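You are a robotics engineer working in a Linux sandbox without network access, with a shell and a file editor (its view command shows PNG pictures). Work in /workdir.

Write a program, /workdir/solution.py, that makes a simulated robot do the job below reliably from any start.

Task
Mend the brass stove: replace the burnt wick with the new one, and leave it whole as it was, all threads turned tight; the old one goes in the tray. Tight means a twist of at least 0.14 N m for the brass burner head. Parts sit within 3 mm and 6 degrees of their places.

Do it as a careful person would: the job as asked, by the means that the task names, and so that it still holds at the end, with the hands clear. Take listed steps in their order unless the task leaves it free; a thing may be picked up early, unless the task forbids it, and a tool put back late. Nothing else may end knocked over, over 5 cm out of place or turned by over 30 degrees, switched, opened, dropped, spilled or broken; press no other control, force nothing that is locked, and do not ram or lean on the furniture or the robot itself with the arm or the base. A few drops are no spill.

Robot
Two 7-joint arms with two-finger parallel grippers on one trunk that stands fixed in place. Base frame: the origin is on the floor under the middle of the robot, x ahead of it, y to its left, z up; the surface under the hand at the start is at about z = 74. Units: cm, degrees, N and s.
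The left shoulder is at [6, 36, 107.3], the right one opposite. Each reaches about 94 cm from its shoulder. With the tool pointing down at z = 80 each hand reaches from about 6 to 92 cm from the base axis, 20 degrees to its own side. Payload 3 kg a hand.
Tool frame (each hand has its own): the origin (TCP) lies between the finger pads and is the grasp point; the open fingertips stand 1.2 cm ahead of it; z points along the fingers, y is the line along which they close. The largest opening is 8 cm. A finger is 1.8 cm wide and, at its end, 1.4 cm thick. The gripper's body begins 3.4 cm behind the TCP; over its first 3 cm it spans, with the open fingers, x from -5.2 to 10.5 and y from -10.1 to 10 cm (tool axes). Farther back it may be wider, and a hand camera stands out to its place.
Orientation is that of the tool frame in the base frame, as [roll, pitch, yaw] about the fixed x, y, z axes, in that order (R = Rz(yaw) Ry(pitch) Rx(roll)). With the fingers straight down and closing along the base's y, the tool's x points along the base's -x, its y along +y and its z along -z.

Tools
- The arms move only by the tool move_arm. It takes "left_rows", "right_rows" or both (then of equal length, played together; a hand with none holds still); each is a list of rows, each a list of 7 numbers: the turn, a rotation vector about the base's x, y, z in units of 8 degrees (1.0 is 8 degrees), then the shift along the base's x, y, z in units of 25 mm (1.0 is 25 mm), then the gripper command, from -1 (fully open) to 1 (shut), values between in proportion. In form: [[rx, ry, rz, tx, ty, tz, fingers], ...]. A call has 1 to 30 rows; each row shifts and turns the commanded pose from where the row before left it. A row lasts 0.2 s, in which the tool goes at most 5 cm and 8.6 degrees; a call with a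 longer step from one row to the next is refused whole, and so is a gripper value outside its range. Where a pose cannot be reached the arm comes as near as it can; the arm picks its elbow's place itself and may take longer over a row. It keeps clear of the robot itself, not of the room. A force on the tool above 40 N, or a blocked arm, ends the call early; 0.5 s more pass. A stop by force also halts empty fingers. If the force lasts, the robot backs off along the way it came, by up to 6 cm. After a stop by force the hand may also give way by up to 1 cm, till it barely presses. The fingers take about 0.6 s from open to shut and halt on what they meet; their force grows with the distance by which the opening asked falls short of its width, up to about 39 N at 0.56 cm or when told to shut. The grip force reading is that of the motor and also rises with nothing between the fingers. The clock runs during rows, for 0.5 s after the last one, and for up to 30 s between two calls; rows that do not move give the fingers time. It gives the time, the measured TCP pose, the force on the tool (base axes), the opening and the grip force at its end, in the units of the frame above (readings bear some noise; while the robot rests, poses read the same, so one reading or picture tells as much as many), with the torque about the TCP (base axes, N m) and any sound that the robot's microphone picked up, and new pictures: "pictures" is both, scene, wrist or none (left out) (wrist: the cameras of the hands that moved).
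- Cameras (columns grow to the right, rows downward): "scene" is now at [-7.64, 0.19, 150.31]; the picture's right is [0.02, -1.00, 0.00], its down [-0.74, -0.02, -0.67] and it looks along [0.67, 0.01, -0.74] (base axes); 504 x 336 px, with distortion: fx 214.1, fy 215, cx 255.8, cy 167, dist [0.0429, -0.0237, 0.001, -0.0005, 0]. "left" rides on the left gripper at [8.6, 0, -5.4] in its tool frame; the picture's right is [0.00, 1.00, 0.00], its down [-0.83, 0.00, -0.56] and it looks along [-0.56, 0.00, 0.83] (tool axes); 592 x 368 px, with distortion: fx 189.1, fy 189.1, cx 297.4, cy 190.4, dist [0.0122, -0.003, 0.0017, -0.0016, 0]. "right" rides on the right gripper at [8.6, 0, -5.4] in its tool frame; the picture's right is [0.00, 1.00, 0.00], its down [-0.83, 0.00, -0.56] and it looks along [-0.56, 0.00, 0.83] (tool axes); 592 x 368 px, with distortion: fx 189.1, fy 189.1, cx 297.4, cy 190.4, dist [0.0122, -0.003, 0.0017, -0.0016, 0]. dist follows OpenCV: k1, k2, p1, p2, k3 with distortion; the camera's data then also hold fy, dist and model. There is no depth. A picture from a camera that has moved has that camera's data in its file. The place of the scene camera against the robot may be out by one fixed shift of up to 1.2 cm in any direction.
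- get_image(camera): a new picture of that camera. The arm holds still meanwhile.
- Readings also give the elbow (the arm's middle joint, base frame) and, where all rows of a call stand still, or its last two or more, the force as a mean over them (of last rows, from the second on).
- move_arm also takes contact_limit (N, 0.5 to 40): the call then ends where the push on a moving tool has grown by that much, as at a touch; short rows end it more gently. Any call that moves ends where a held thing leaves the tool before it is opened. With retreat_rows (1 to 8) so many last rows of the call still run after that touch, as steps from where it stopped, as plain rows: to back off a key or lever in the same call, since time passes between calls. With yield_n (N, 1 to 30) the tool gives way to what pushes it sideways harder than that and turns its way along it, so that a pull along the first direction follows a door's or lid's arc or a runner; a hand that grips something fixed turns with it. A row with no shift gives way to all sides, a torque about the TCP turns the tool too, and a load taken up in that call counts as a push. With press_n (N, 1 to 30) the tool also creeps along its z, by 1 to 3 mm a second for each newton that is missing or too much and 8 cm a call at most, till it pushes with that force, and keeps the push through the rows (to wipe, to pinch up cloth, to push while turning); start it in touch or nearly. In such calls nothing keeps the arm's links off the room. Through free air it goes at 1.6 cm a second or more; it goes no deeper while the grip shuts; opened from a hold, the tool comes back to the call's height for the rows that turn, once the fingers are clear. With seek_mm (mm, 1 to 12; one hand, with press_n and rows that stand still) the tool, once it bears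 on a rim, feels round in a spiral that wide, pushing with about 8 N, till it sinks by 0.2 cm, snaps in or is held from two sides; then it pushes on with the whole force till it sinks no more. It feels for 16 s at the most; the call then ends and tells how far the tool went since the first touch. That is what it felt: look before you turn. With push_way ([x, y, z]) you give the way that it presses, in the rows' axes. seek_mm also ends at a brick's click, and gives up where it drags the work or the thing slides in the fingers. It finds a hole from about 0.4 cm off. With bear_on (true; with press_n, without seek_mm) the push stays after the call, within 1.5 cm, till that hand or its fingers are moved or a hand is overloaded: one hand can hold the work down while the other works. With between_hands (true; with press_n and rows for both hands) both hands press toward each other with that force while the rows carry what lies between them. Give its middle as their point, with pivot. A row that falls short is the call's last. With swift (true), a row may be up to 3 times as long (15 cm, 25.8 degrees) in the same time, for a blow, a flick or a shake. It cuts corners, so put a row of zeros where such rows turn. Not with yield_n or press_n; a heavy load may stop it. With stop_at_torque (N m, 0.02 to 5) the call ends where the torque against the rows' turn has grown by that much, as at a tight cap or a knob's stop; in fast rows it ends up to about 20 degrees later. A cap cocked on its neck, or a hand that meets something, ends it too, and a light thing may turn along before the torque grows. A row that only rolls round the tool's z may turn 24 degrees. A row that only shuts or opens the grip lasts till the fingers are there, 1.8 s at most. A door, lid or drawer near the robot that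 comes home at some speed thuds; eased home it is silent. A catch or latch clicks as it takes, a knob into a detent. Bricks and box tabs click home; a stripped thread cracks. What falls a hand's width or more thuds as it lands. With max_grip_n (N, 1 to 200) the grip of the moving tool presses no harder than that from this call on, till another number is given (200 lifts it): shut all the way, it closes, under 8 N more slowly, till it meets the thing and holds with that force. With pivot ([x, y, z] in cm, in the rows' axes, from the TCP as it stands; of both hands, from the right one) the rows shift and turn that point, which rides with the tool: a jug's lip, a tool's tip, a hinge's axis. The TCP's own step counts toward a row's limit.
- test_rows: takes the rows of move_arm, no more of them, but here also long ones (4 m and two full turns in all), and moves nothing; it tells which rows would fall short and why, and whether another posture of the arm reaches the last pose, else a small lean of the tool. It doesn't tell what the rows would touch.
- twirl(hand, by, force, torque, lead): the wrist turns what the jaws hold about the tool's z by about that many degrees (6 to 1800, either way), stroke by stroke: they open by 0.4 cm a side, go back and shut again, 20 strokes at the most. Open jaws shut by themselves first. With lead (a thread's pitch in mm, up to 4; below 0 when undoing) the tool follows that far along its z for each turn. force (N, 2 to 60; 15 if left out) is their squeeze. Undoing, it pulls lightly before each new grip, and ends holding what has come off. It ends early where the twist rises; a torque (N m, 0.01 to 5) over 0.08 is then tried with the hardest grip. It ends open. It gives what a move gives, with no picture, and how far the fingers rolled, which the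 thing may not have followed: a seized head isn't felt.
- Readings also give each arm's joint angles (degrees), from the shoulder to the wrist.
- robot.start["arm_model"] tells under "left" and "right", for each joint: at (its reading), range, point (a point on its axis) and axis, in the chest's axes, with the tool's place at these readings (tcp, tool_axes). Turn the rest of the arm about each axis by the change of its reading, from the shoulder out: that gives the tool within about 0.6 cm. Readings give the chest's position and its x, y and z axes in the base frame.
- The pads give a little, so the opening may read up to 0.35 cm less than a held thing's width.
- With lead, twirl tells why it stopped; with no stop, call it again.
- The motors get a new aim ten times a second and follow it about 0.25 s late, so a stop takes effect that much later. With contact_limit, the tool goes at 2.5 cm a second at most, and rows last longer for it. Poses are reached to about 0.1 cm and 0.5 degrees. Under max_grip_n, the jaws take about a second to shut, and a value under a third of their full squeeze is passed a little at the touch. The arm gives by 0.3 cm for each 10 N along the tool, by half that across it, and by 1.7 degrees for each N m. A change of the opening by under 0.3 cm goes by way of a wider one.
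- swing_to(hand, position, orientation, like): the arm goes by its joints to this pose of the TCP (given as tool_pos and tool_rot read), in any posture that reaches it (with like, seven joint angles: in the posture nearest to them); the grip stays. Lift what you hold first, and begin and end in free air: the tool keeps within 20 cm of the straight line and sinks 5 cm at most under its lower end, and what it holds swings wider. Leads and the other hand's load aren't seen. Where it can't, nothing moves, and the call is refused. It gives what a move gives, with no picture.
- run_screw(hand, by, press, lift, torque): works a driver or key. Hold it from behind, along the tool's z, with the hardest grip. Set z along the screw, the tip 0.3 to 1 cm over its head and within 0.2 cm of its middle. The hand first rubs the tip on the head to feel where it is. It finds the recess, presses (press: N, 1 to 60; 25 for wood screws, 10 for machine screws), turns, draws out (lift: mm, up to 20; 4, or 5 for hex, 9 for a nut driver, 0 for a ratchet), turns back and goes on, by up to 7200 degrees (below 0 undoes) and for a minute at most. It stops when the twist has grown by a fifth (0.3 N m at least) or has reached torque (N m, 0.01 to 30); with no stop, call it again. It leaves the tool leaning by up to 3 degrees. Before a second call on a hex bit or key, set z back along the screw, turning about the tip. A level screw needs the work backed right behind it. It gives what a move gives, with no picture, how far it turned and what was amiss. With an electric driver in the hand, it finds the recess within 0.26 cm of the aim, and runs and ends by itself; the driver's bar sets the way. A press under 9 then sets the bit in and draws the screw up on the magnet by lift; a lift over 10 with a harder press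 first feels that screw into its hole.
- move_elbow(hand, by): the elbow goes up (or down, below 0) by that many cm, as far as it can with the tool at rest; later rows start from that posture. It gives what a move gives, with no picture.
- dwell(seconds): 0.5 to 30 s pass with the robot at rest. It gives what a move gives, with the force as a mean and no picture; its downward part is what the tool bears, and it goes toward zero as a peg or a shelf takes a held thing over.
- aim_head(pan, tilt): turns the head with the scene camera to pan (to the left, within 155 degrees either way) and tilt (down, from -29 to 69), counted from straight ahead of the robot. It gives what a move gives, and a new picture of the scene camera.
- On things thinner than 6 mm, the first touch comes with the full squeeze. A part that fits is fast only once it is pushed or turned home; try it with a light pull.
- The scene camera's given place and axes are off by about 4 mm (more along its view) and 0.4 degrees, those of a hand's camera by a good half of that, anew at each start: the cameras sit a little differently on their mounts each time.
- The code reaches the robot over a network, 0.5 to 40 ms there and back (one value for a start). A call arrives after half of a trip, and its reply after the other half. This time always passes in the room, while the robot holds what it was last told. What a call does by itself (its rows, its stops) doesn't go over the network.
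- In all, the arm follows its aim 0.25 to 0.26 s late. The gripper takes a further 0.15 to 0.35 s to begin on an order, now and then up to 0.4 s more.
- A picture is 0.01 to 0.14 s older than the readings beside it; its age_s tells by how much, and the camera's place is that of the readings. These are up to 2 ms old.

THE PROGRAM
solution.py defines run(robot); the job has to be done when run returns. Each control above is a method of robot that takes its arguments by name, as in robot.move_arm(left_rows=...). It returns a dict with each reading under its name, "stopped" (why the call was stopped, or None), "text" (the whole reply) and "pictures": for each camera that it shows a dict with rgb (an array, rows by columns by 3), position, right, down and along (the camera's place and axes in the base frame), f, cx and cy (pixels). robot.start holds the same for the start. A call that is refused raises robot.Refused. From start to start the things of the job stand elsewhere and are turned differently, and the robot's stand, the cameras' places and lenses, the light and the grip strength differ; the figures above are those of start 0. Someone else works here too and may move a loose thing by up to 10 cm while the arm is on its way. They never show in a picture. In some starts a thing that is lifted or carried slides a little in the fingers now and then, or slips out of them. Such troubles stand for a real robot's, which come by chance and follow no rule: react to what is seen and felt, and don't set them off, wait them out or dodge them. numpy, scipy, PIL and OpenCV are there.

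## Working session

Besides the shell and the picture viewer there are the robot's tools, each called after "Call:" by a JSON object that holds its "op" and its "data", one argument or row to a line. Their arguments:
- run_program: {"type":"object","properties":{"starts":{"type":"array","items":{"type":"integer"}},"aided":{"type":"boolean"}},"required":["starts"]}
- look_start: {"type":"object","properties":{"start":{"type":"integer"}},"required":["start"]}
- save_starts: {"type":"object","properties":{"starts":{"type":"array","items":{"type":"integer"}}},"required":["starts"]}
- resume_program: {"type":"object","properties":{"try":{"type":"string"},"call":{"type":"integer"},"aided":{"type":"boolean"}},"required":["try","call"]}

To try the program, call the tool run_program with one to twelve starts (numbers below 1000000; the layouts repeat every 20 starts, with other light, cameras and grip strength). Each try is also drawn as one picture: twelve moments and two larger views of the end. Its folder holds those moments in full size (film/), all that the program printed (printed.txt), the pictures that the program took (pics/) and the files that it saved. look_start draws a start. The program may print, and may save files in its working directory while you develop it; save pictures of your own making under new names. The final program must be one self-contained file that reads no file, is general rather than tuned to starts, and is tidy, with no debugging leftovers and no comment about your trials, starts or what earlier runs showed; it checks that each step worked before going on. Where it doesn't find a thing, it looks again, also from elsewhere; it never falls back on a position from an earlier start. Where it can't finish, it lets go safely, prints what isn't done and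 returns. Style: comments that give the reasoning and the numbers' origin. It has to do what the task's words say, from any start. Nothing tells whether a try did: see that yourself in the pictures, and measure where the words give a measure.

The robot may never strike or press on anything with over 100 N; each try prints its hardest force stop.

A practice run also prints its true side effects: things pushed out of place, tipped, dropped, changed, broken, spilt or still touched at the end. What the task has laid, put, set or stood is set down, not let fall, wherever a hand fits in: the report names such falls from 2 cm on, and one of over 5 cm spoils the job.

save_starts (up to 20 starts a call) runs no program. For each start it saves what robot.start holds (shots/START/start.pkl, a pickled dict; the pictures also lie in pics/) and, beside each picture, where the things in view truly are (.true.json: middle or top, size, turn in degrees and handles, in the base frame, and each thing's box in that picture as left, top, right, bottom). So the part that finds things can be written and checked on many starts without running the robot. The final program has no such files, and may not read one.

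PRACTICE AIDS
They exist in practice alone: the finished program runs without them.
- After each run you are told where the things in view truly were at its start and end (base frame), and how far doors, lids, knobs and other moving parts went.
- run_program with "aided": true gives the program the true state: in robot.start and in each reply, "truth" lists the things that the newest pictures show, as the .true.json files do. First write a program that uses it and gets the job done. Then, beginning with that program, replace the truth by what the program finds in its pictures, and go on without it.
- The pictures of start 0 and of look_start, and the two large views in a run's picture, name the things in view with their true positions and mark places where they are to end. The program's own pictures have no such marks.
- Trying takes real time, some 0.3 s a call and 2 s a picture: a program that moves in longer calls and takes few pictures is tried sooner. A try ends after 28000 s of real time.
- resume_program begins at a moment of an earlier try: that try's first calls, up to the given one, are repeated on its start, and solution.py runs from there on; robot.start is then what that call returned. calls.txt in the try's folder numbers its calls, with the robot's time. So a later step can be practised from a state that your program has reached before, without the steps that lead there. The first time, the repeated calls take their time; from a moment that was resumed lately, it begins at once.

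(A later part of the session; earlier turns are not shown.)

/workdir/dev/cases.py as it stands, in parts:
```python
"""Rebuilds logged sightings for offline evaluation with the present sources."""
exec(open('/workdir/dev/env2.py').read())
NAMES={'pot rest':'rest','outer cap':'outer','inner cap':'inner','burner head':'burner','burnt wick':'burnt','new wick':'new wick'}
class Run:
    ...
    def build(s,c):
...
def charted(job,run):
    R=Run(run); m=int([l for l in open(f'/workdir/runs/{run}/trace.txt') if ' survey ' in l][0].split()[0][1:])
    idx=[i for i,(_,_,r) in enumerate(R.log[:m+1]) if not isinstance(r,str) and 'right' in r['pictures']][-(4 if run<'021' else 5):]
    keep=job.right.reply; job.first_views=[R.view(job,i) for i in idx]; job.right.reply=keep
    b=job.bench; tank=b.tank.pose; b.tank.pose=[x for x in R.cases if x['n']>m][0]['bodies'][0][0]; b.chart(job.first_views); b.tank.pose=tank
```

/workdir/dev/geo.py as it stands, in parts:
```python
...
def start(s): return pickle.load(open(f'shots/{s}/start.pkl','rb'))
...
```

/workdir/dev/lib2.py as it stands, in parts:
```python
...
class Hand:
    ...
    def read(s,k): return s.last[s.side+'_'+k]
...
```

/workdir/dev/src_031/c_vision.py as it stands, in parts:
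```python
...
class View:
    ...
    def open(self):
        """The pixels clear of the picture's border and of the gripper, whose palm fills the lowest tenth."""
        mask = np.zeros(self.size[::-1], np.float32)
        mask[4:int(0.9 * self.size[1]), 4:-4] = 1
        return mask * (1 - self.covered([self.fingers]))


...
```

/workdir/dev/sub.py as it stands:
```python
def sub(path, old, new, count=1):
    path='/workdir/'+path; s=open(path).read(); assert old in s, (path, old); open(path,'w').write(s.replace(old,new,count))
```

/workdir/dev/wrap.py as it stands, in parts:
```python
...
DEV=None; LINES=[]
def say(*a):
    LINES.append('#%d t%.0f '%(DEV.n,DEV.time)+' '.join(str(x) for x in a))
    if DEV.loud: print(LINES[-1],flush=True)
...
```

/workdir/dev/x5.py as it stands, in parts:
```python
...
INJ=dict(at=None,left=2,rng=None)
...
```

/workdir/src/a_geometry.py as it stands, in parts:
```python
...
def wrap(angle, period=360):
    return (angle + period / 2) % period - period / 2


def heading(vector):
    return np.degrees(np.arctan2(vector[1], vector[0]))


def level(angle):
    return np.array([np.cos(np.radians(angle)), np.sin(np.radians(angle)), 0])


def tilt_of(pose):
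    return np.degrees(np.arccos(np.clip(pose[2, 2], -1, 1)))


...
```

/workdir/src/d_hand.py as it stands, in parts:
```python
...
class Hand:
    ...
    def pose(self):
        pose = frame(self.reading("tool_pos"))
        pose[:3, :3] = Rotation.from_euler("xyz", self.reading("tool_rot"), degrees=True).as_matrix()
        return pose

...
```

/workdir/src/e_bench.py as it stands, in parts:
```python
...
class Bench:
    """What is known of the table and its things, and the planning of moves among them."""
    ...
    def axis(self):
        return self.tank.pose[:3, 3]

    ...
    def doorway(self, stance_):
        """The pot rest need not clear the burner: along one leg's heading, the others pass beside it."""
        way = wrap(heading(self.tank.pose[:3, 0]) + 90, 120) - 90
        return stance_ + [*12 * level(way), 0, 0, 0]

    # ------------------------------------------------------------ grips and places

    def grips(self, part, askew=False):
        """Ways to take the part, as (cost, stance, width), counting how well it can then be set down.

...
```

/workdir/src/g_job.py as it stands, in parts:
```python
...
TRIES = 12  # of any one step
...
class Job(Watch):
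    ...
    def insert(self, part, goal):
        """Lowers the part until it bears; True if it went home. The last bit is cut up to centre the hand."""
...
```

View /workdir/runs/035_start4007/film.png

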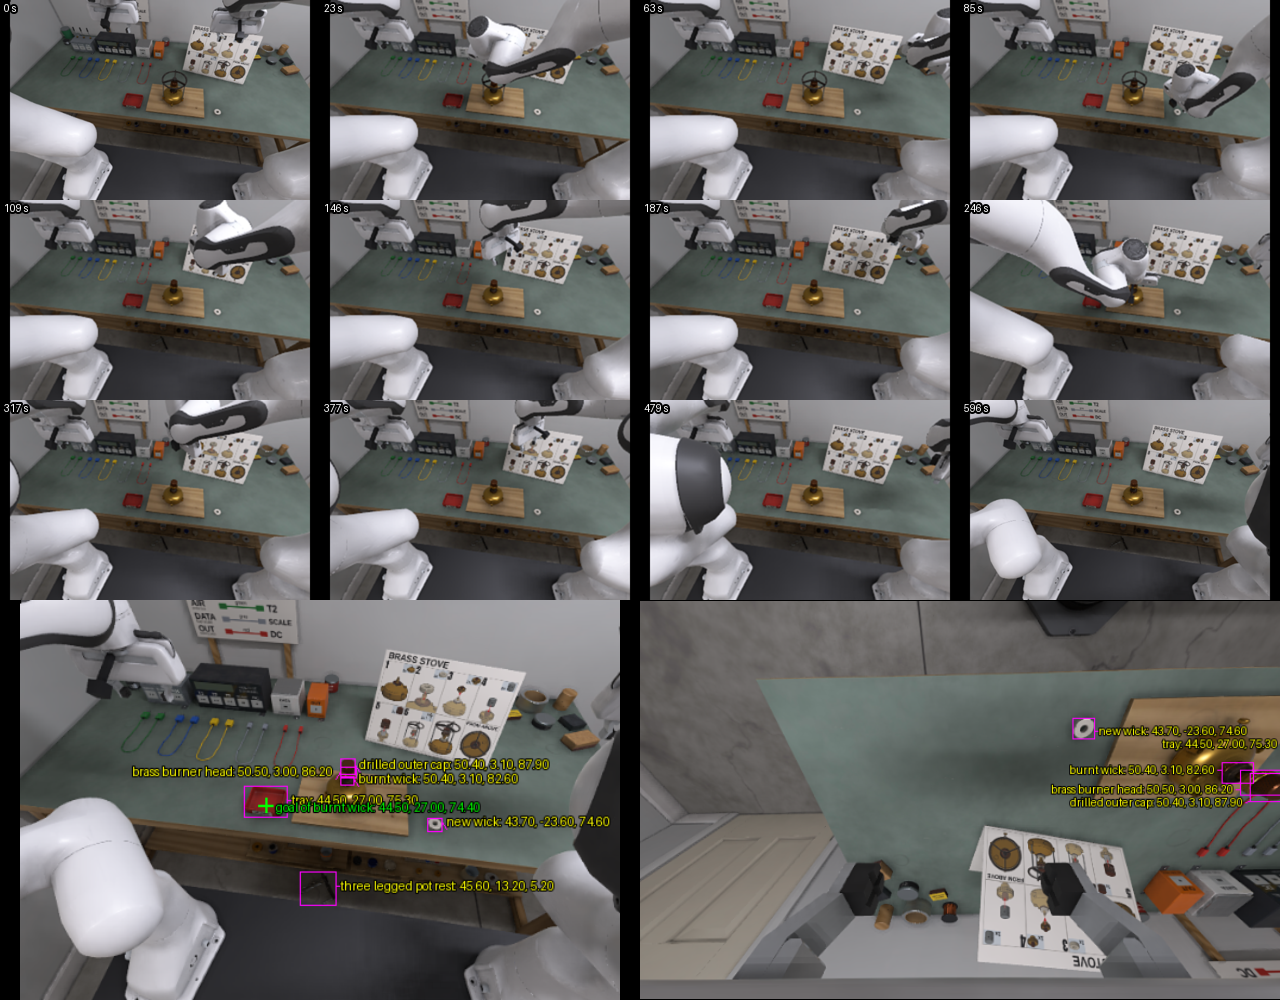

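```bash
cd /workdir && cp -r src dev/src_035 && cat > /tmp/e7.py <<'E'
import sys; sys.path.insert(0,'/workdir/dev')
from sub import sub
A,B,C,D,E,F,G=['src/'+n for n in 'a_geometry.py b_shapes.py c_vision.py d_hand.py e_bench.py f_watch.py g_job.py'.split()]
sub(E,'''        """The pot rest need not clear the burner: along one leg's heading, the others pass beside it."""
        way = wrap(heading(self.tank.pose[:3, 0]) + 90, 120) - 90
        return stance_ + [*12 * level(way), 0, 0, 0]
''','''        """The pot rest need not clear the burner: along one leg's heading, the others pass beside it.

        It goes by the right, unless it would have no room there to topple without leaving the table.
        """
        right, back = (12 * level(wrap(heading(self.tank.pose[:3, 0]) - side, 120) + side) for side in (-90, 0))
        to_edge = self.axis[0] + right[0] - self.cells[self.table][:, 0].min()
        return stance_ + [*(right if to_edge > 17 else back), 0, 0, 0]  # its height, and 3 to spare
''')
E
python /tmp/e7.py
cat dev/x5.py > dev/x9.py; cat >> dev/x9.py <<'E'

# ---- practice only: the pot rest is taken off, dropped and put back, over and over
OLD=False
if OLD: Bench.doorway=lambda s,st: st+[*12*level(wrap(heading(s.tank.pose[:3,0])+90,120)-90),0,0,0]
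def arm_drop(hand): pass
_next=Job.next_step; TRIES=60; CY=dict(n=0,rng=None,pending=None)
def next_step(s):
    step=_next(s); b=s.bench
    if CY['rng'] is None: CY['rng']=random.Random(repr(DEV.start['left_wrist_force']))
    if s.hand.load or b.tank.lost or b.tray.lost or any(p.lost for p in b.parts): return step
    if CY['pending']:
        print('drop at %.0f cm -> rest %s tilt %.0f'%(CY['pending'],np.round(b.rest.middle-b.axis)[:2],tilt_of(b.rest.pose))); CY['pending']=None
    if CY['n']>=6: return None
    if not b.rest.seated: return s.put_on,b.rest
    CY['n']+=1; d=CY['rng'].uniform(3,26); CY['pending']=d
    def arm(hand):
        global arm_drop
        INJ.update(at=d,hand=hand,left=9); arm_drop=lambda h: None; say('armed',d)
    global arm_drop
    arm_drop=arm
    return s.take_off,b.rest
Job.next_step=next_step
_print=print
def print(*a,**k):
    t=' '.join(map(str,a))
    if 'injected' in t or 'slipped out' in t: return
    _print(t[:160]+(' (drop at %.0f)'%CY['pending'] if t.startswith('Stopped') and CY['pending'] else ''))
E
./mk.sh dev x9.py; python - <<'E'
exec(open('/workdir/dev/cases.py').read())
for s in (313,314,317,319,320,323):
    run='034_start%d'%s; R=Run(run); job,_=R.build(dict(R.cases[5],args=[])); charted(job,run); b=job.bench
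    print(s,b.axis,b.cells[b.table][:,0].min(),b.doorway(np.zeros(6)))
E
```

```text
2014 solution.py
313 [60.53  3.01 75.13] 45.006561768369465 [12.   -0.02  0.    0.    0.    0.  ]
314 [ 55.52 -12.03  75.19] 39.99868312568687 [12.    0.08  0.    0.    0.    0.  ]
317 [55.49 -7.04 75.18] 40.00290964482963 [12. -0.  0.  0.  0.  0.]
319 [65.48 -2.05 75.17] 49.987956172296236 [12. -0.  0.  0.  0.  0.]
320 [ 60.49 -11.98  75.18] 44.506630899486595 [12.    0.03  0.    0.    0.    0.  ]
323 [65.5  -7.06 75.17] 49.99929524636647 [12.    0.03  0.    0.    0.    0.  ]
```

Call:
{"op": "run_program", "data": {
  "starts": [83,85,87,91,93,95],
  "aided": true
}}

```text
start 83: the program ran to its end; ended at 1038 s after 368 calls; force stops 0; side effects: none; picture: runs/036_start83/film.png
truly, at the start (base frame, cm): new wick middle [66.4, -18.1, 75.8], turned -151.0 degrees; drilled outer cap middle [65.5, -7.0, 87.9], turned -90.0 degrees; three legged pot rest middle [65.6, -7.0, 84.6], turned -90.0 degrees; brass burner head middle [65.5, -7.0, 86.2], turned -90.0 degrees; burnt wick middle [65.5, -7.0, 82.6], turned -90.0 degrees; scrap tray top [64.1, 20.1, 74.4], turned -107.0 degrees; tray middle [64.1, 20.1, 75.3], turned -107.0 degrees; brass stove tank middle [64.7, -7.0, 80.1], turned -90.0 degrees; red lead middle [83.4, 16.0, 74.3]; grey lead middle [83.4, 30.0, 74.2]; brass stove project board middle [64.5, -9.0, 75.0], turned -90.0 degrees
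truly, at the end (base frame, cm): new wick middle [66.4, -18.1, 75.8], turned -151.0 degrees; drilled outer cap middle [65.3, -7.0, 87.9], turned -90.0 degrees; three legged pot rest middle [65.3, -7.0, 84.6], turned 150.0 degrees; brass burner head middle [65.4, -7.0, 86.2], turned -90.0 degrees; burnt wick middle [65.4, -7.0, 82.6], turned -90.0 degrees; scrap tray top [64.1, 20.1, 74.4], turned -107.0 degrees
drop at 16 cm -> rest [12. -0.] tilt 7
Trying to put on the pot rest: the pot rest is not where it was
drop at 21 cm -> rest [ 20. -26.] tilt 180
drop at 24 cm -> rest [12. -6.] tilt 7
drop at 10 cm -> rest [ 7. -0.] tilt 9
drop at 10 cm -> rest [7. 0.] tilt 10
drop at 4 cm -> rest [-0.  0.] tilt 0
The wick is replaced, the head is tight at 0.00 N m, and the old wick is in the tray.
time 1037.5 calls 368

start 85: the program ran to its end; ended at 3703 s after 1125 calls; force stops 0; side effects: none; picture: runs/036_start85/film.png
truly, at the start (base frame, cm): new wick middle [68.2, -42.3, 74.6], turned -85.0 degrees; drilled outer cap middle [70.5, -17.0, 87.9], turned -90.0 degrees; three legged pot rest middle [70.6, -17.0, 84.6], turned -90.0 degrees; brass burner head middle [70.5, -17.0, 86.2], turned -90.0 degrees; burnt wick middle [70.5, -17.0, 82.6], turned -90.0 degrees; scrap tray top [63.3, 10.4, 74.4], turned -73.0 degrees; brass stove tank middle [69.7, -17.0, 80.1], turned -90.0 degrees; brass stove project board middle [69.5, -19.0, 75.0], turned -90.0 degrees; tray middle [63.3, 10.4, 75.3], turned -73.0 degrees
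truly, at the end (base frame, cm): new wick middle [68.2, -42.3, 74.6], turned -85.0 degrees; drilled outer cap middle [70.5, -17.0, 87.9], turned -90.0 degrees; three legged pot rest middle [88.6, -21.5, 83.7], turned -91.0 degrees; brass burner head middle [70.5, -17.0, 86.2], turned -90.0 degrees; burnt wick middle [70.5, -17.0, 82.6], turned -90.0 degrees; scrap tray top [63.3, 10.4, 74.4], turned -73.0 degrees
 the pot rest as it lies
Trying to put on the pot rest: there is no way to grip the pot rest as it lies
Trying to put on the pot rest: there is no way to grip the pot rest as it lies
Trying to put on the pot rest: there is no way to grip the pot rest as it lies
Trying to put on the pot rest: there is no way to grip the pot rest as it lies
Trying to put on the pot rest: there is no way to grip the pot rest as it lies
Trying to put on the pot rest: there is no way to grip the pot rest as it lies
Trying to put on the pot rest: there is no way to grip the pot rest as it lies
Trying to put on the pot rest: there is no way to grip the pot rest as it lies
Trying to put on the pot rest: there is no way to grip the pot rest as it lies
Trying to put on the pot rest: there is no way to grip the pot rest as it lies
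Trying to put on the pot rest: there is no way to grip the pot rest as it lies
Trying to put on the pot rest: there is no way to grip the pot rest as it lies
Trying to put on the pot rest: there is no way to grip the pot rest as it lies
Trying to put on the pot rest: there is no way to grip the pot rest as it lies
Trying to put on the pot rest: there is no way to grip the pot rest as it lies
Trying to put on the pot rest: there is no way to grip the pot rest as it lies
Trying to put on the pot rest: there is no way to grip the pot rest as it lies
Trying to put on the pot rest: there is no way to grip the pot rest as it lies
Trying to put on the pot rest: there is no way to grip the pot rest as it lies
Trying to put on the pot rest: there is no way to grip the pot rest as it lies
Trying to put on the pot rest: there is no way to grip the pot rest as it lies
Trying to put on the pot rest: there is no way to grip the pot rest as it lies
Trying to put on the pot rest: there is no way to grip the pot rest as it lies
Trying to put on the pot rest: there is no way to grip the pot rest as it lies
Trying to put on the pot rest: there is no way to grip the pot rest as it lies
Trying to put on the pot rest: there is no way to grip the pot rest as it lies
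Trying to put on the pot rest: there is no way to grip the pot rest as it lies
Trying to put on the pot rest: there is no way to grip the pot rest as it lies
Trying to put on the pot rest: there is no way to grip the pot rest as it lies
Stopped: 60 tries to search the pot rest failed. Not done: the pot rest is not on the stove; the new wick is not on the stove; the burnt wick is not in the tray
time 3702.6 calls 1125

start 87: the program ran to its end; ended at 1291 s after 478 calls; force stops 0; side effects: none; picture: runs/036_start87/film.png
truly, at the start (base frame, cm): new wick middle [43.7, -23.6, 74.6], turned 24.0 degrees; drilled outer cap middle [50.5, 3.0, 87.9], turned -90.0 degrees; three legged pot rest middle [50.6, 3.0, 84.6], turned -90.0 degrees; brass burner head middle [50.5, 3.0, 86.2], turned -90.0 degrees; burnt wick middle [50.5, 3.0, 82.6], turned -90.0 degrees; scrap tray top [44.5, 27.0, 74.4], turned -91.0 degrees; tray middle [44.5, 27.0, 75.3], turned -91.0 degrees; red lead middle [68.4, 26.0, 74.3]; grey lead middle [68.4, 40.0, 74.2]; red plug middle [80.2, 29.0, 74.6], turned -90.0 degrees; yellow lead middle [68.3, 54.0, 74.3]; grey plug middle [80.1, 37.0, 74.5], turned -90.0 degrees; brass stove tank middle [49.7, 3.0, 80.1], turned -90.0 degrees
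truly, at the end (base frame, cm): new wick middle [43.7, -23.6, 74.6], turned 24.0 degrees; drilled outer cap middle [50.3, 3.0, 87.9], turned -90.0 degrees; three legged pot rest middle [50.4, 3.0, 84.6], turned 150.0 degrees; brass burner head middle [50.5, 3.0, 86.2], turned -90.0 degrees; burnt wick middle [50.5, 3.0, 82.6], turned -90.0 degrees; scrap tray top [44.5, 27.0, 74.4], turned -91.0 degrees; tray middle [44.5, 27.0, 75.3], turned -91.0 degrees
drop at 7 cm -> rest [ 23. -11.] tilt 124
drop at 14 cm -> rest [40.  2.] tilt 180
drop at 14 cm -> rest [8. 0.] tilt 7
drop at 20 cm -> rest [ 17. -14.] tilt 76
drop at 20 cm -> rest [11. -8.] tilt 7
drop at 3 cm -> rest [-0.  0.] tilt 0
The wick is replaced, the head is tight at 0.00 N m, and the old wick is in the tray.
time 1291.2 calls 478

start 91: the program ran to its end; ended at 391 s after 147 calls; force stops 0; side effects: none; picture: runs/036_start91/film.png
truly, at the start (base frame, cm): new wick middle [58.2, -25.8, 75.8], turned 82.0 degrees; drilled outer cap middle [55.5, -12.0, 87.9], turned -90.0 degrees; three legged pot rest middle [55.6, -12.0, 84.6], turned -90.0 degrees; brass burner head middle [55.5, -12.0, 86.2], turned -90.0 degrees; burnt wick middle [55.5, -12.0, 82.6], turned -90.0 degrees; scrap tray top [54.2, 15.6, 74.4], turned -82.0 degrees; tray middle [54.2, 15.6, 75.3], turned -82.0 degrees; brass stove tank middle [54.7, -12.0, 80.1], turned -90.0 degrees
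truly, at the end (base frame, cm): new wick middle [58.2, -25.8, 75.8], turned 82.0 degrees; drilled outer cap middle [55.5, -12.0, 87.9], turned -90.0 degrees; three legged pot rest middle [52.3, -71.2, 79.2], turned 113.0 degrees; brass burner head middle [55.5, -12.0, 86.2], turned -90.0 degrees; burnt wick middle [55.5, -12.0, 82.6], turned -90.0 degrees; scrap tray top [54.2, 15.6, 74.4], turned -82.0 degrees
drop at 23 cm -> rest [11. -7.] tilt 7
drop at 5 cm -> rest [ 18. -16.] tilt 172
Trying to put on the pot rest: the pot rest is not where it was
Trying to put on the pot rest: something is in the way where it was to go
Trying to park the pot rest: something is in the way where it was to go
Stopped: there is no room to set the pot rest down. Not done: the pot rest is not on the stove; the new wick is not on the stove; the burnt wick is not in the t
Withdrawing: there is no room to set the pot rest down
time 391.3 calls 147

start 93: the program ran to its end; ended at 4710 s after 1390 calls; force stops 0; side effects: none; picture: runs/036_start93/film.png
truly, at the start (base frame, cm): new wick middle [54.3, -20.8, 74.6], turned 123.0 degrees; drilled outer cap middle [60.5, 3.0, 87.9], turned -90.0 degrees; three legged pot rest middle [60.6, 3.0, 84.6], turned -90.0 degrees; brass burner head middle [60.5, 3.0, 86.2], turned -90.0 degrees; burnt wick middle [60.5, 3.0, 82.6], turned -90.0 degrees; scrap tray top [59.9, 29.9, 74.4], turned -108.0 degrees; tray middle [59.9, 29.9, 75.3], turned -108.0 degrees; brass stove tank middle [59.7, 3.0, 80.1], turned -90.0 degrees; brass stove project board middle [59.5, 1.0, 75.0], turned -90.0 degrees; red lead middle [78.4, 26.0, 74.3]; grey lead middle [78.4, 40.0, 74.2]
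truly, at the end (base frame, cm): new wick middle [54.3, -20.8, 74.6], turned 123.0 degrees; drilled outer cap middle [60.5, 3.0, 87.9], turned -90.0 degrees; three legged pot rest middle [100.5, 3.0, 81.0], turned -91.0 degrees; brass burner head middle [60.5, 3.0, 86.2], turned -90.0 degrees; burnt wick middle [60.5, 3.0, 82.6], turned -90.0 degrees; scrap tray top [59.9, 29.9, 74.4], turned -108.0 degrees; tray middle [59.9, 29.9, 75.3], turned -108.0 degrees
 the pot rest as it lies
Trying to put on the pot rest: there is no way to grip the pot rest as it lies
Trying to put on the pot rest: there is no way to grip the pot rest as it lies
Trying to put on the pot rest: there is no way to grip the pot rest as it lies
Trying to put on the pot rest: there is no way to grip the pot rest as it lies
Trying to put on the pot rest: there is no way to grip the pot rest as it lies
Trying to put on the pot rest: there is no way to grip the pot rest as it lies
Trying to put on the pot rest: there is no way to grip the pot rest as it lies
Trying to put on the pot rest: there is no way to grip the pot rest as it lies
Trying to put on the pot rest: there is no way to grip the pot rest as it lies
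Trying to put on the pot rest: there is no way to grip the pot rest as it lies
Trying to put on the pot rest: there is no way to grip the pot rest as it lies
Trying to put on the pot rest: there is no way to grip the pot rest as it lies
Trying to put on the pot rest: there is no way to grip the pot rest as it lies
Trying to put on the pot rest: there is no way to grip the pot rest as it lies
Trying to put on the pot rest: there is no way to grip the pot rest as it lies
Trying to put on the pot rest: there is no way to grip the pot rest as it lies
Trying to put on the pot rest: there is no way to grip the pot rest as it lies
Trying to put on the pot rest: there is no way to grip the pot rest as it lies
Trying to put on the pot rest: there is no way to grip the pot rest as it lies
Trying to put on the pot rest: there is no way to grip the pot rest as it lies
Trying to put on the pot rest: there is no way to grip the pot rest as it lies
Trying to put on the pot rest: there is no way to grip the pot rest as it lies
Trying to put on the pot rest: there is no way to grip the pot rest as it lies
Trying to put on the pot rest: there is no way to grip the pot rest as it lies
Trying to put on the pot rest: there is no way to grip the pot rest as it lies
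Trying to put on the pot rest: there is no way to grip the pot rest as it lies
Trying to put on the pot rest: there is no way to grip the pot rest as it lies
Trying to put on the pot rest: there is no way to grip the pot rest as it lies
Trying to put on the pot rest: there is no way to grip the pot rest as it lies
Stopped: 60 tries to search the pot rest failed. Not done: the pot rest is not on the stove; the new wick is not on the stove; the burnt wick is not in the tray
time 4709.7 calls 1390

start 95: the program ran to its end; ended at 1106 s after 391 calls; force stops 0; side effects: red test lead b was pushed out of place; picture: runs/036_start95/film.png
truly, at the start (base frame, cm): new wick middle [46.9, -19.1, 75.8], turned 50.0 degrees; drilled outer cap middle [55.5, -7.0, 87.9], turned -90.0 degrees; three legged pot rest middle [55.6, -7.0, 84.6], turned -90.0 degrees; brass burner head middle [55.5, -7.0, 86.2], turned -90.0 degrees; burnt wick middle [55.5, -7.0, 82.6], turned -90.0 degrees; scrap tray top [47.4, 16.2, 74.4], turned -95.0 degrees; brass stove tank middle [54.7, -7.0, 80.1], turned -90.0 degrees; brass stove project board middle [54.5, -9.0, 75.0], turned -90.0 degrees; tray middle [47.4, 16.2, 75.3], turned -95.0 degrees
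truly, at the end (base frame, cm): new wick middle [46.9, -19.1, 75.8], turned 50.0 degrees; small inner cap middle [55.5, -6.9, 87.5], turned -90.0 degrees; drilled outer cap middle [73.4, -20.5, 75.9], turned 92.0 degrees; three legged pot rest middle [66.8, 2.3, 79.8], turned -101.0 degrees; brass burner head middle [55.5, -7.0, 86.2], turned -88.0 degrees; burnt wick middle [55.4, -7.0, 82.6], turned -88.0 degrees; scrap tray top [47.4, 16.2, 74.4], turned -95.0 degrees
drop at 12 cm -> rest [11. -8.] tilt 78
drop at 13 cm -> rest [10.  2.] tilt 7
drop at 8 cm -> rest [24. 20.] tilt 178
Trying to put on the pot rest: the pot rest is not where it was
drop at 5 cm -> rest [0. 0.] tilt 0
drop at 18 cm -> rest [11. -5.] tilt 43
drop at 3 cm -> rest [11.  9.] tilt 81
The wick is replaced, the head is tight at 0.00 N m, and the old wick is in the tray.
time 1105.7 calls 391
```

```bash
cd /workdir && cp dev/good_035.py solution.py && for s in 85 93; do echo "== $s"; grep -E "armed|INJECTED|recognise_rest.*True" runs/036_start$s/trace.txt | cut -c1-200 | awk '!/recognise_rest/ || !seen[substr($0,index($0,"array"),14)]++' | head -14; done; echo "== 91"; tail -22 runs/036_start91/trace.txt | cut -c1-220
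```

```text
== 85
#39 t101 armed 18.134940237458036
#43 t107 INJECTED DROP pot rest [82.27, -27.35, 94.75]
#50 t117 recognise_rest pot rest near [ 80.04 -27.34  81.13] True (array([ 88.52, -21.46,  83.72]), 'ERR [-0.08  0.04  0.02] tilt 47.8/48') [1.27] 6.5s
#86 t245 recognise_rest pot rest near [ 88.56 -21.43  79.93] True (array([ 88.55, -21.44,  83.71]), 'ERR [-0.05  0.06  0.01] tilt 47.9/48') [1.35] 7.5s
#104 t308 recognise_rest pot rest near [ 88.59 -21.42  79.93] True (array([ 88.58, -21.44,  83.65]), 'ERR [-0.02  0.06 -0.05] tilt 47.7/48') [1.34] 6.5s
#122 t369 recognise_rest pot rest near [ 88.6  -21.43  79.93] True (array([ 88.57, -21.44,  83.67]), 'ERR [-0.03  0.06 -0.03] tilt 47.7/48') [1.34] 8.3s
#140 t436 recognise_rest pot rest near [ 88.58 -21.43  79.93] True (array([ 88.54, -21.44,  83.69]), 'ERR [-0.06  0.06 -0.01] tilt 47.8/48') [1.36] 8.4s
#194 t630 recognise_rest pot rest near [ 88.59 -21.43  79.93] True (array([ 88.56, -21.43,  83.66]), 'ERR [-0.04  0.07 -0.04] tilt 47.7/48') [1.35] 7.8s
#212 t691 recognise_rest pot rest near [ 88.59 -21.42  79.93] True (array([ 88.61, -21.41,  83.62]), 'ERR [ 0.01  0.09 -0.08] tilt 47.5/48') [1.35] 8.0s
#302 t1018 recognise_rest pot rest near [ 88.59 -21.41  79.93] True (array([ 88.6 , -21.43,  83.62]), 'ERR [ 0.    0.07 -0.08] tilt 47.4/48') [1.34] 6.3s
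#410 t1391 recognise_rest pot rest near [ 88.59 -21.43  79.93] True (array([ 88.62, -21.43,  83.61]), 'ERR [ 0.02  0.07 -0.09] tilt 47.3/48') [1.36] 7.9s
#446 t1511 recognise_rest pot rest near [ 88.61 -21.42  79.93] True (array([ 88.59, -21.44,  83.64]), 'ERR [-0.01  0.06 -0.06] tilt 47.5/48') [1.37] 6.3s
#788 t2631 recognise_rest pot rest near [ 88.6  -21.43  79.93] True (array([ 88.63, -21.42,  83.59]), 'ERR [ 0.03  0.08 -0.11] tilt 47.4/48') [1.33] 5.5s
#896 t2967 recognise_rest pot rest near [ 88.6  -21.42  79.93] True (array([ 88.64, -21.43,  83.59]), 'ERR [ 0.04  0.07 -0.11] tilt 47.3/48') [1.35] 5.1s
== 93
#40 t99 armed 17.021937555308483
#44 t105 INJECTED DROP pot rest [73.11, -4.75, 94.94]
#51 t115 recognise_rest pot rest near [70.87 -4.7  79.9 ] True (array([71.5 , -2.15, 81.68]), 'ERR [ 0.    0.05 -0.12] tilt 6.9/7') [1.65] 6.6s
#85 t212 armed 25.051729139565442
#89 t218 INJECTED DROP pot rest [70.92, -12.48, 92.84]
#96 t229 recognise_rest pot rest near [ 68.85 -12.5   81.1 ] True (array([ 67.12, -11.45,  81.26]), 'ERR [-0.08  0.05 -0.14] tilt 7.0/7') [1.58] 10.0s
#130 t330 armed 13.35506060429865
#134 t335 INJECTED DROP pot rest [74.1, 0.31, 95.05]
#165 t426 recognise_rest pot rest near [78.48 -8.96 80.18] True (array([100.78,   2.7 ,  80.9 ]), 'ERR [ 0.28 -0.3  -0.1 ] tilt 177.2/180') [0.98] 6.3s
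#200 t532 recognise_rest pot rest near [100.55   2.89  79.9 ] True (array([100.62,   3.04,  80.96]), 'ERR [ 0.12  0.04 -0.04] tilt 179.4/180') [1.45] 4.8s
#220 t605 recognise_rest pot rest near [100.61   3.05  79.9 ] True (array([100.58,   3.06,  81.03]), 'ERR [0.08 0.06 0.03] tilt 179.6/180') [1.46] 5.4s
#240 t676 recognise_rest pot rest near [100.57   3.06  79.9 ] True (array([100.59,   3.04,  80.97]), 'ERR [ 0.09  0.04 -0.03] tilt 179.6/180') [1.46] 5.5s
#262 t755 recognise_rest pot rest near [100.58   3.05  79.9 ] True (array([100.61,   3.07,  81.04]), 'ERR [0.11 0.07 0.04] tilt 179.7/180') [1.43] 5.2s
#324 t996 recognise_rest pot rest near [100.58   3.08  79.9 ] True (array([100.55,   3.08,  81.1 ]), 'ERR [0.05 0.08 0.1 ] tilt 179.7/180') [1.43] 5.6s
== 91
#78 t200 sight pot rest [ 55.55 -12.02  84.6 ] ERR [-0.05 -0.02 -0.  ] tilt 0.0/0 [1.58] 2.4s
#78 t200 put_on ======== pot rest [1.12, 1.13, 1.58] 29.8s
#80 t208 sight_stove [ 55.5  -11.97  75.19] yaw -0.1 ERR [-0.03  0.03] -0.1 [1.11] 0.7s
#80 t208 sight pot rest [ 55.54 -12.01  84.57] ERR [-0.06 -0.01 -0.03] tilt 0.0/0 [1.61] 0.4s
#83 t214 armed 4.9973094875430775
#83 t214 grip pot rest at [ 57.74 -11.98  90.92  -0.2    0.1    0.2 ] F[ 0.5 -1.  -0.2] T[-0.02  0.   -0.01] op 0.47 [1.11, 1.61] 1.3s
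#87 t218 INJECTED DROP pot rest [64.92, -12.19, 95.84]
#87 t218 take_off ['pot rest'] RAISED Mishap it slipped out of the fingers [1.11, 1.61]
#94 t228 recognise_rest pot rest near [ 62.74 -12.18  81.11] True (array([ 73.85, -27.66,  80.59]), 'ERR [-0.35 -0.86 -0.41] tilt 170.7/180') [1.0] 7.2s
#100 t247 search ======== pot rest [1.0, 0.98] 14.4s
#106 t264 sight_stove [ 55.52 -11.95  75.19] yaw -0.2 ERR [-0.01  0.05] -0.2 [1.16] 19.9s
#108 t290 sight ['pot rest'] RAISED Mishap the pot rest is not where it was [0.77]
#108 t290 grip ['pot rest'] RAISED Mishap the pot rest is not where it was [0.77]
#108 t290 put_on ['pot rest'] RAISED Mishap the pot rest is not where it was [1.16, 0.77]
#115 t302 recognise_rest pot rest near [ 73.93 -27.58  79.91] True (array([ 73.66, -27.  ,  80.57]), 'ERR [-0.54 -0.2  -0.43] tilt 175.0/180') [1.14] 6.1s
#121 t320 search ======== pot rest [1.14, 1.18] 13.4s
#127 t337 sight_stove [ 55.5  -11.95  75.19] yaw -0.2 ERR [-0.03  0.05] -0.2 [1.16] 19.8s
#129 t362 sight pot rest [ 74.24 -26.59  80.68] ERR [ 0.04  0.21 -0.32] tilt 177.1/180 [1.06] 0.3s
#132 t366 grip pot rest at [ 68.34 -29.98  85.61  31.17  -0.91 -47.8 ] F[-0.3  0.3  0.9] T[0.15 0.03 0.05] op 0.57 [1.06] 0.4s
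#136 t372 sight_load pot rest in hand [ 2.57 -0.08 12.32] [   2.5  -145.57    0.21] ERR [-0.48 -0.22 -0.45] tilt 86.0/85 [0.21, 1.12] 1.8s
#138 t376 put_on ['pot rest'] RAISED Bump something is in the way where it was to go [1.06, 0.21, 1.12]
#141 t379 sight_load pot rest in hand [-1.28 -0.32 11.83] [   4.01 -163.36   -0.58] ERR [-0.01 -0.03 -0.13] tilt 92.5/93 [0.21, 1.49] 2.0s
```

```bash
cd /workdir && ls -la && cmp solution.py dev/good_035.py && echo SAME && diff -r src dev/src_035 | head -80; wc -l solution.py
```

```text
total 140
drwxr-xr-x   9 agent agent  4096 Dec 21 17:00 .
drwxr-xr-x  22 root  root   4096 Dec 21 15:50 ..
drwxr-xr-x   7 agent agent  4096 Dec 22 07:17 dev
-rwxr-xr-x   1 agent agent   298 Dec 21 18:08 mk.sh
drwxr-xr-x   2 agent agent  4096 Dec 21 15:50 pics
drwxr-xr-x 169 agent agent  4096 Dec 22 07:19 runs
drwxr-xr-x  22 agent agent  4096 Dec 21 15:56 shots
-rw-r--r--   1 agent agent 92044 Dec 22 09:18 solution.py
drwxr-xr-x   2 agent agent  4096 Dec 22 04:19 src
drwxr-xr-x   3 agent agent  4096 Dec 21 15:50 start0
-rw-r--r--   1 agent agent   512 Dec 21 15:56 tab.py
-rwxr-xr-x   1 agent agent   860 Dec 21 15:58 v.py
drwxr-xr-x   2 agent agent  4096 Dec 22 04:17 view
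SAME
diff -r src/e_bench.py dev/src_035/e_bench.py
255,261c255,257
<         """The pot rest need not clear the burner: along one leg's heading, the others pass beside it.
< 
<         It goes by the right, unless it would have no room there to topple without leaving the table.
<         """
<         right, back = (12 * level(wrap(heading(self.tank.pose[:3, 0]) - side, 120) + side) for side in (-90, 0))
<         to_edge = self.axis[0] + right[0] - self.cells[self.table][:, 0].min()
<         return stance_ + [*(right if to_edge > 17 else back), 0, 0, 0]  # its height, and 3 to spare
---
>         """The pot rest need not clear the burner: along one leg's heading, the others pass beside it."""
>         way = wrap(heading(self.tank.pose[:3, 0]) + 90, 120) - 90
>         return stance_ + [*12 * level(way), 0, 0, 0]
1851 solution.py
```

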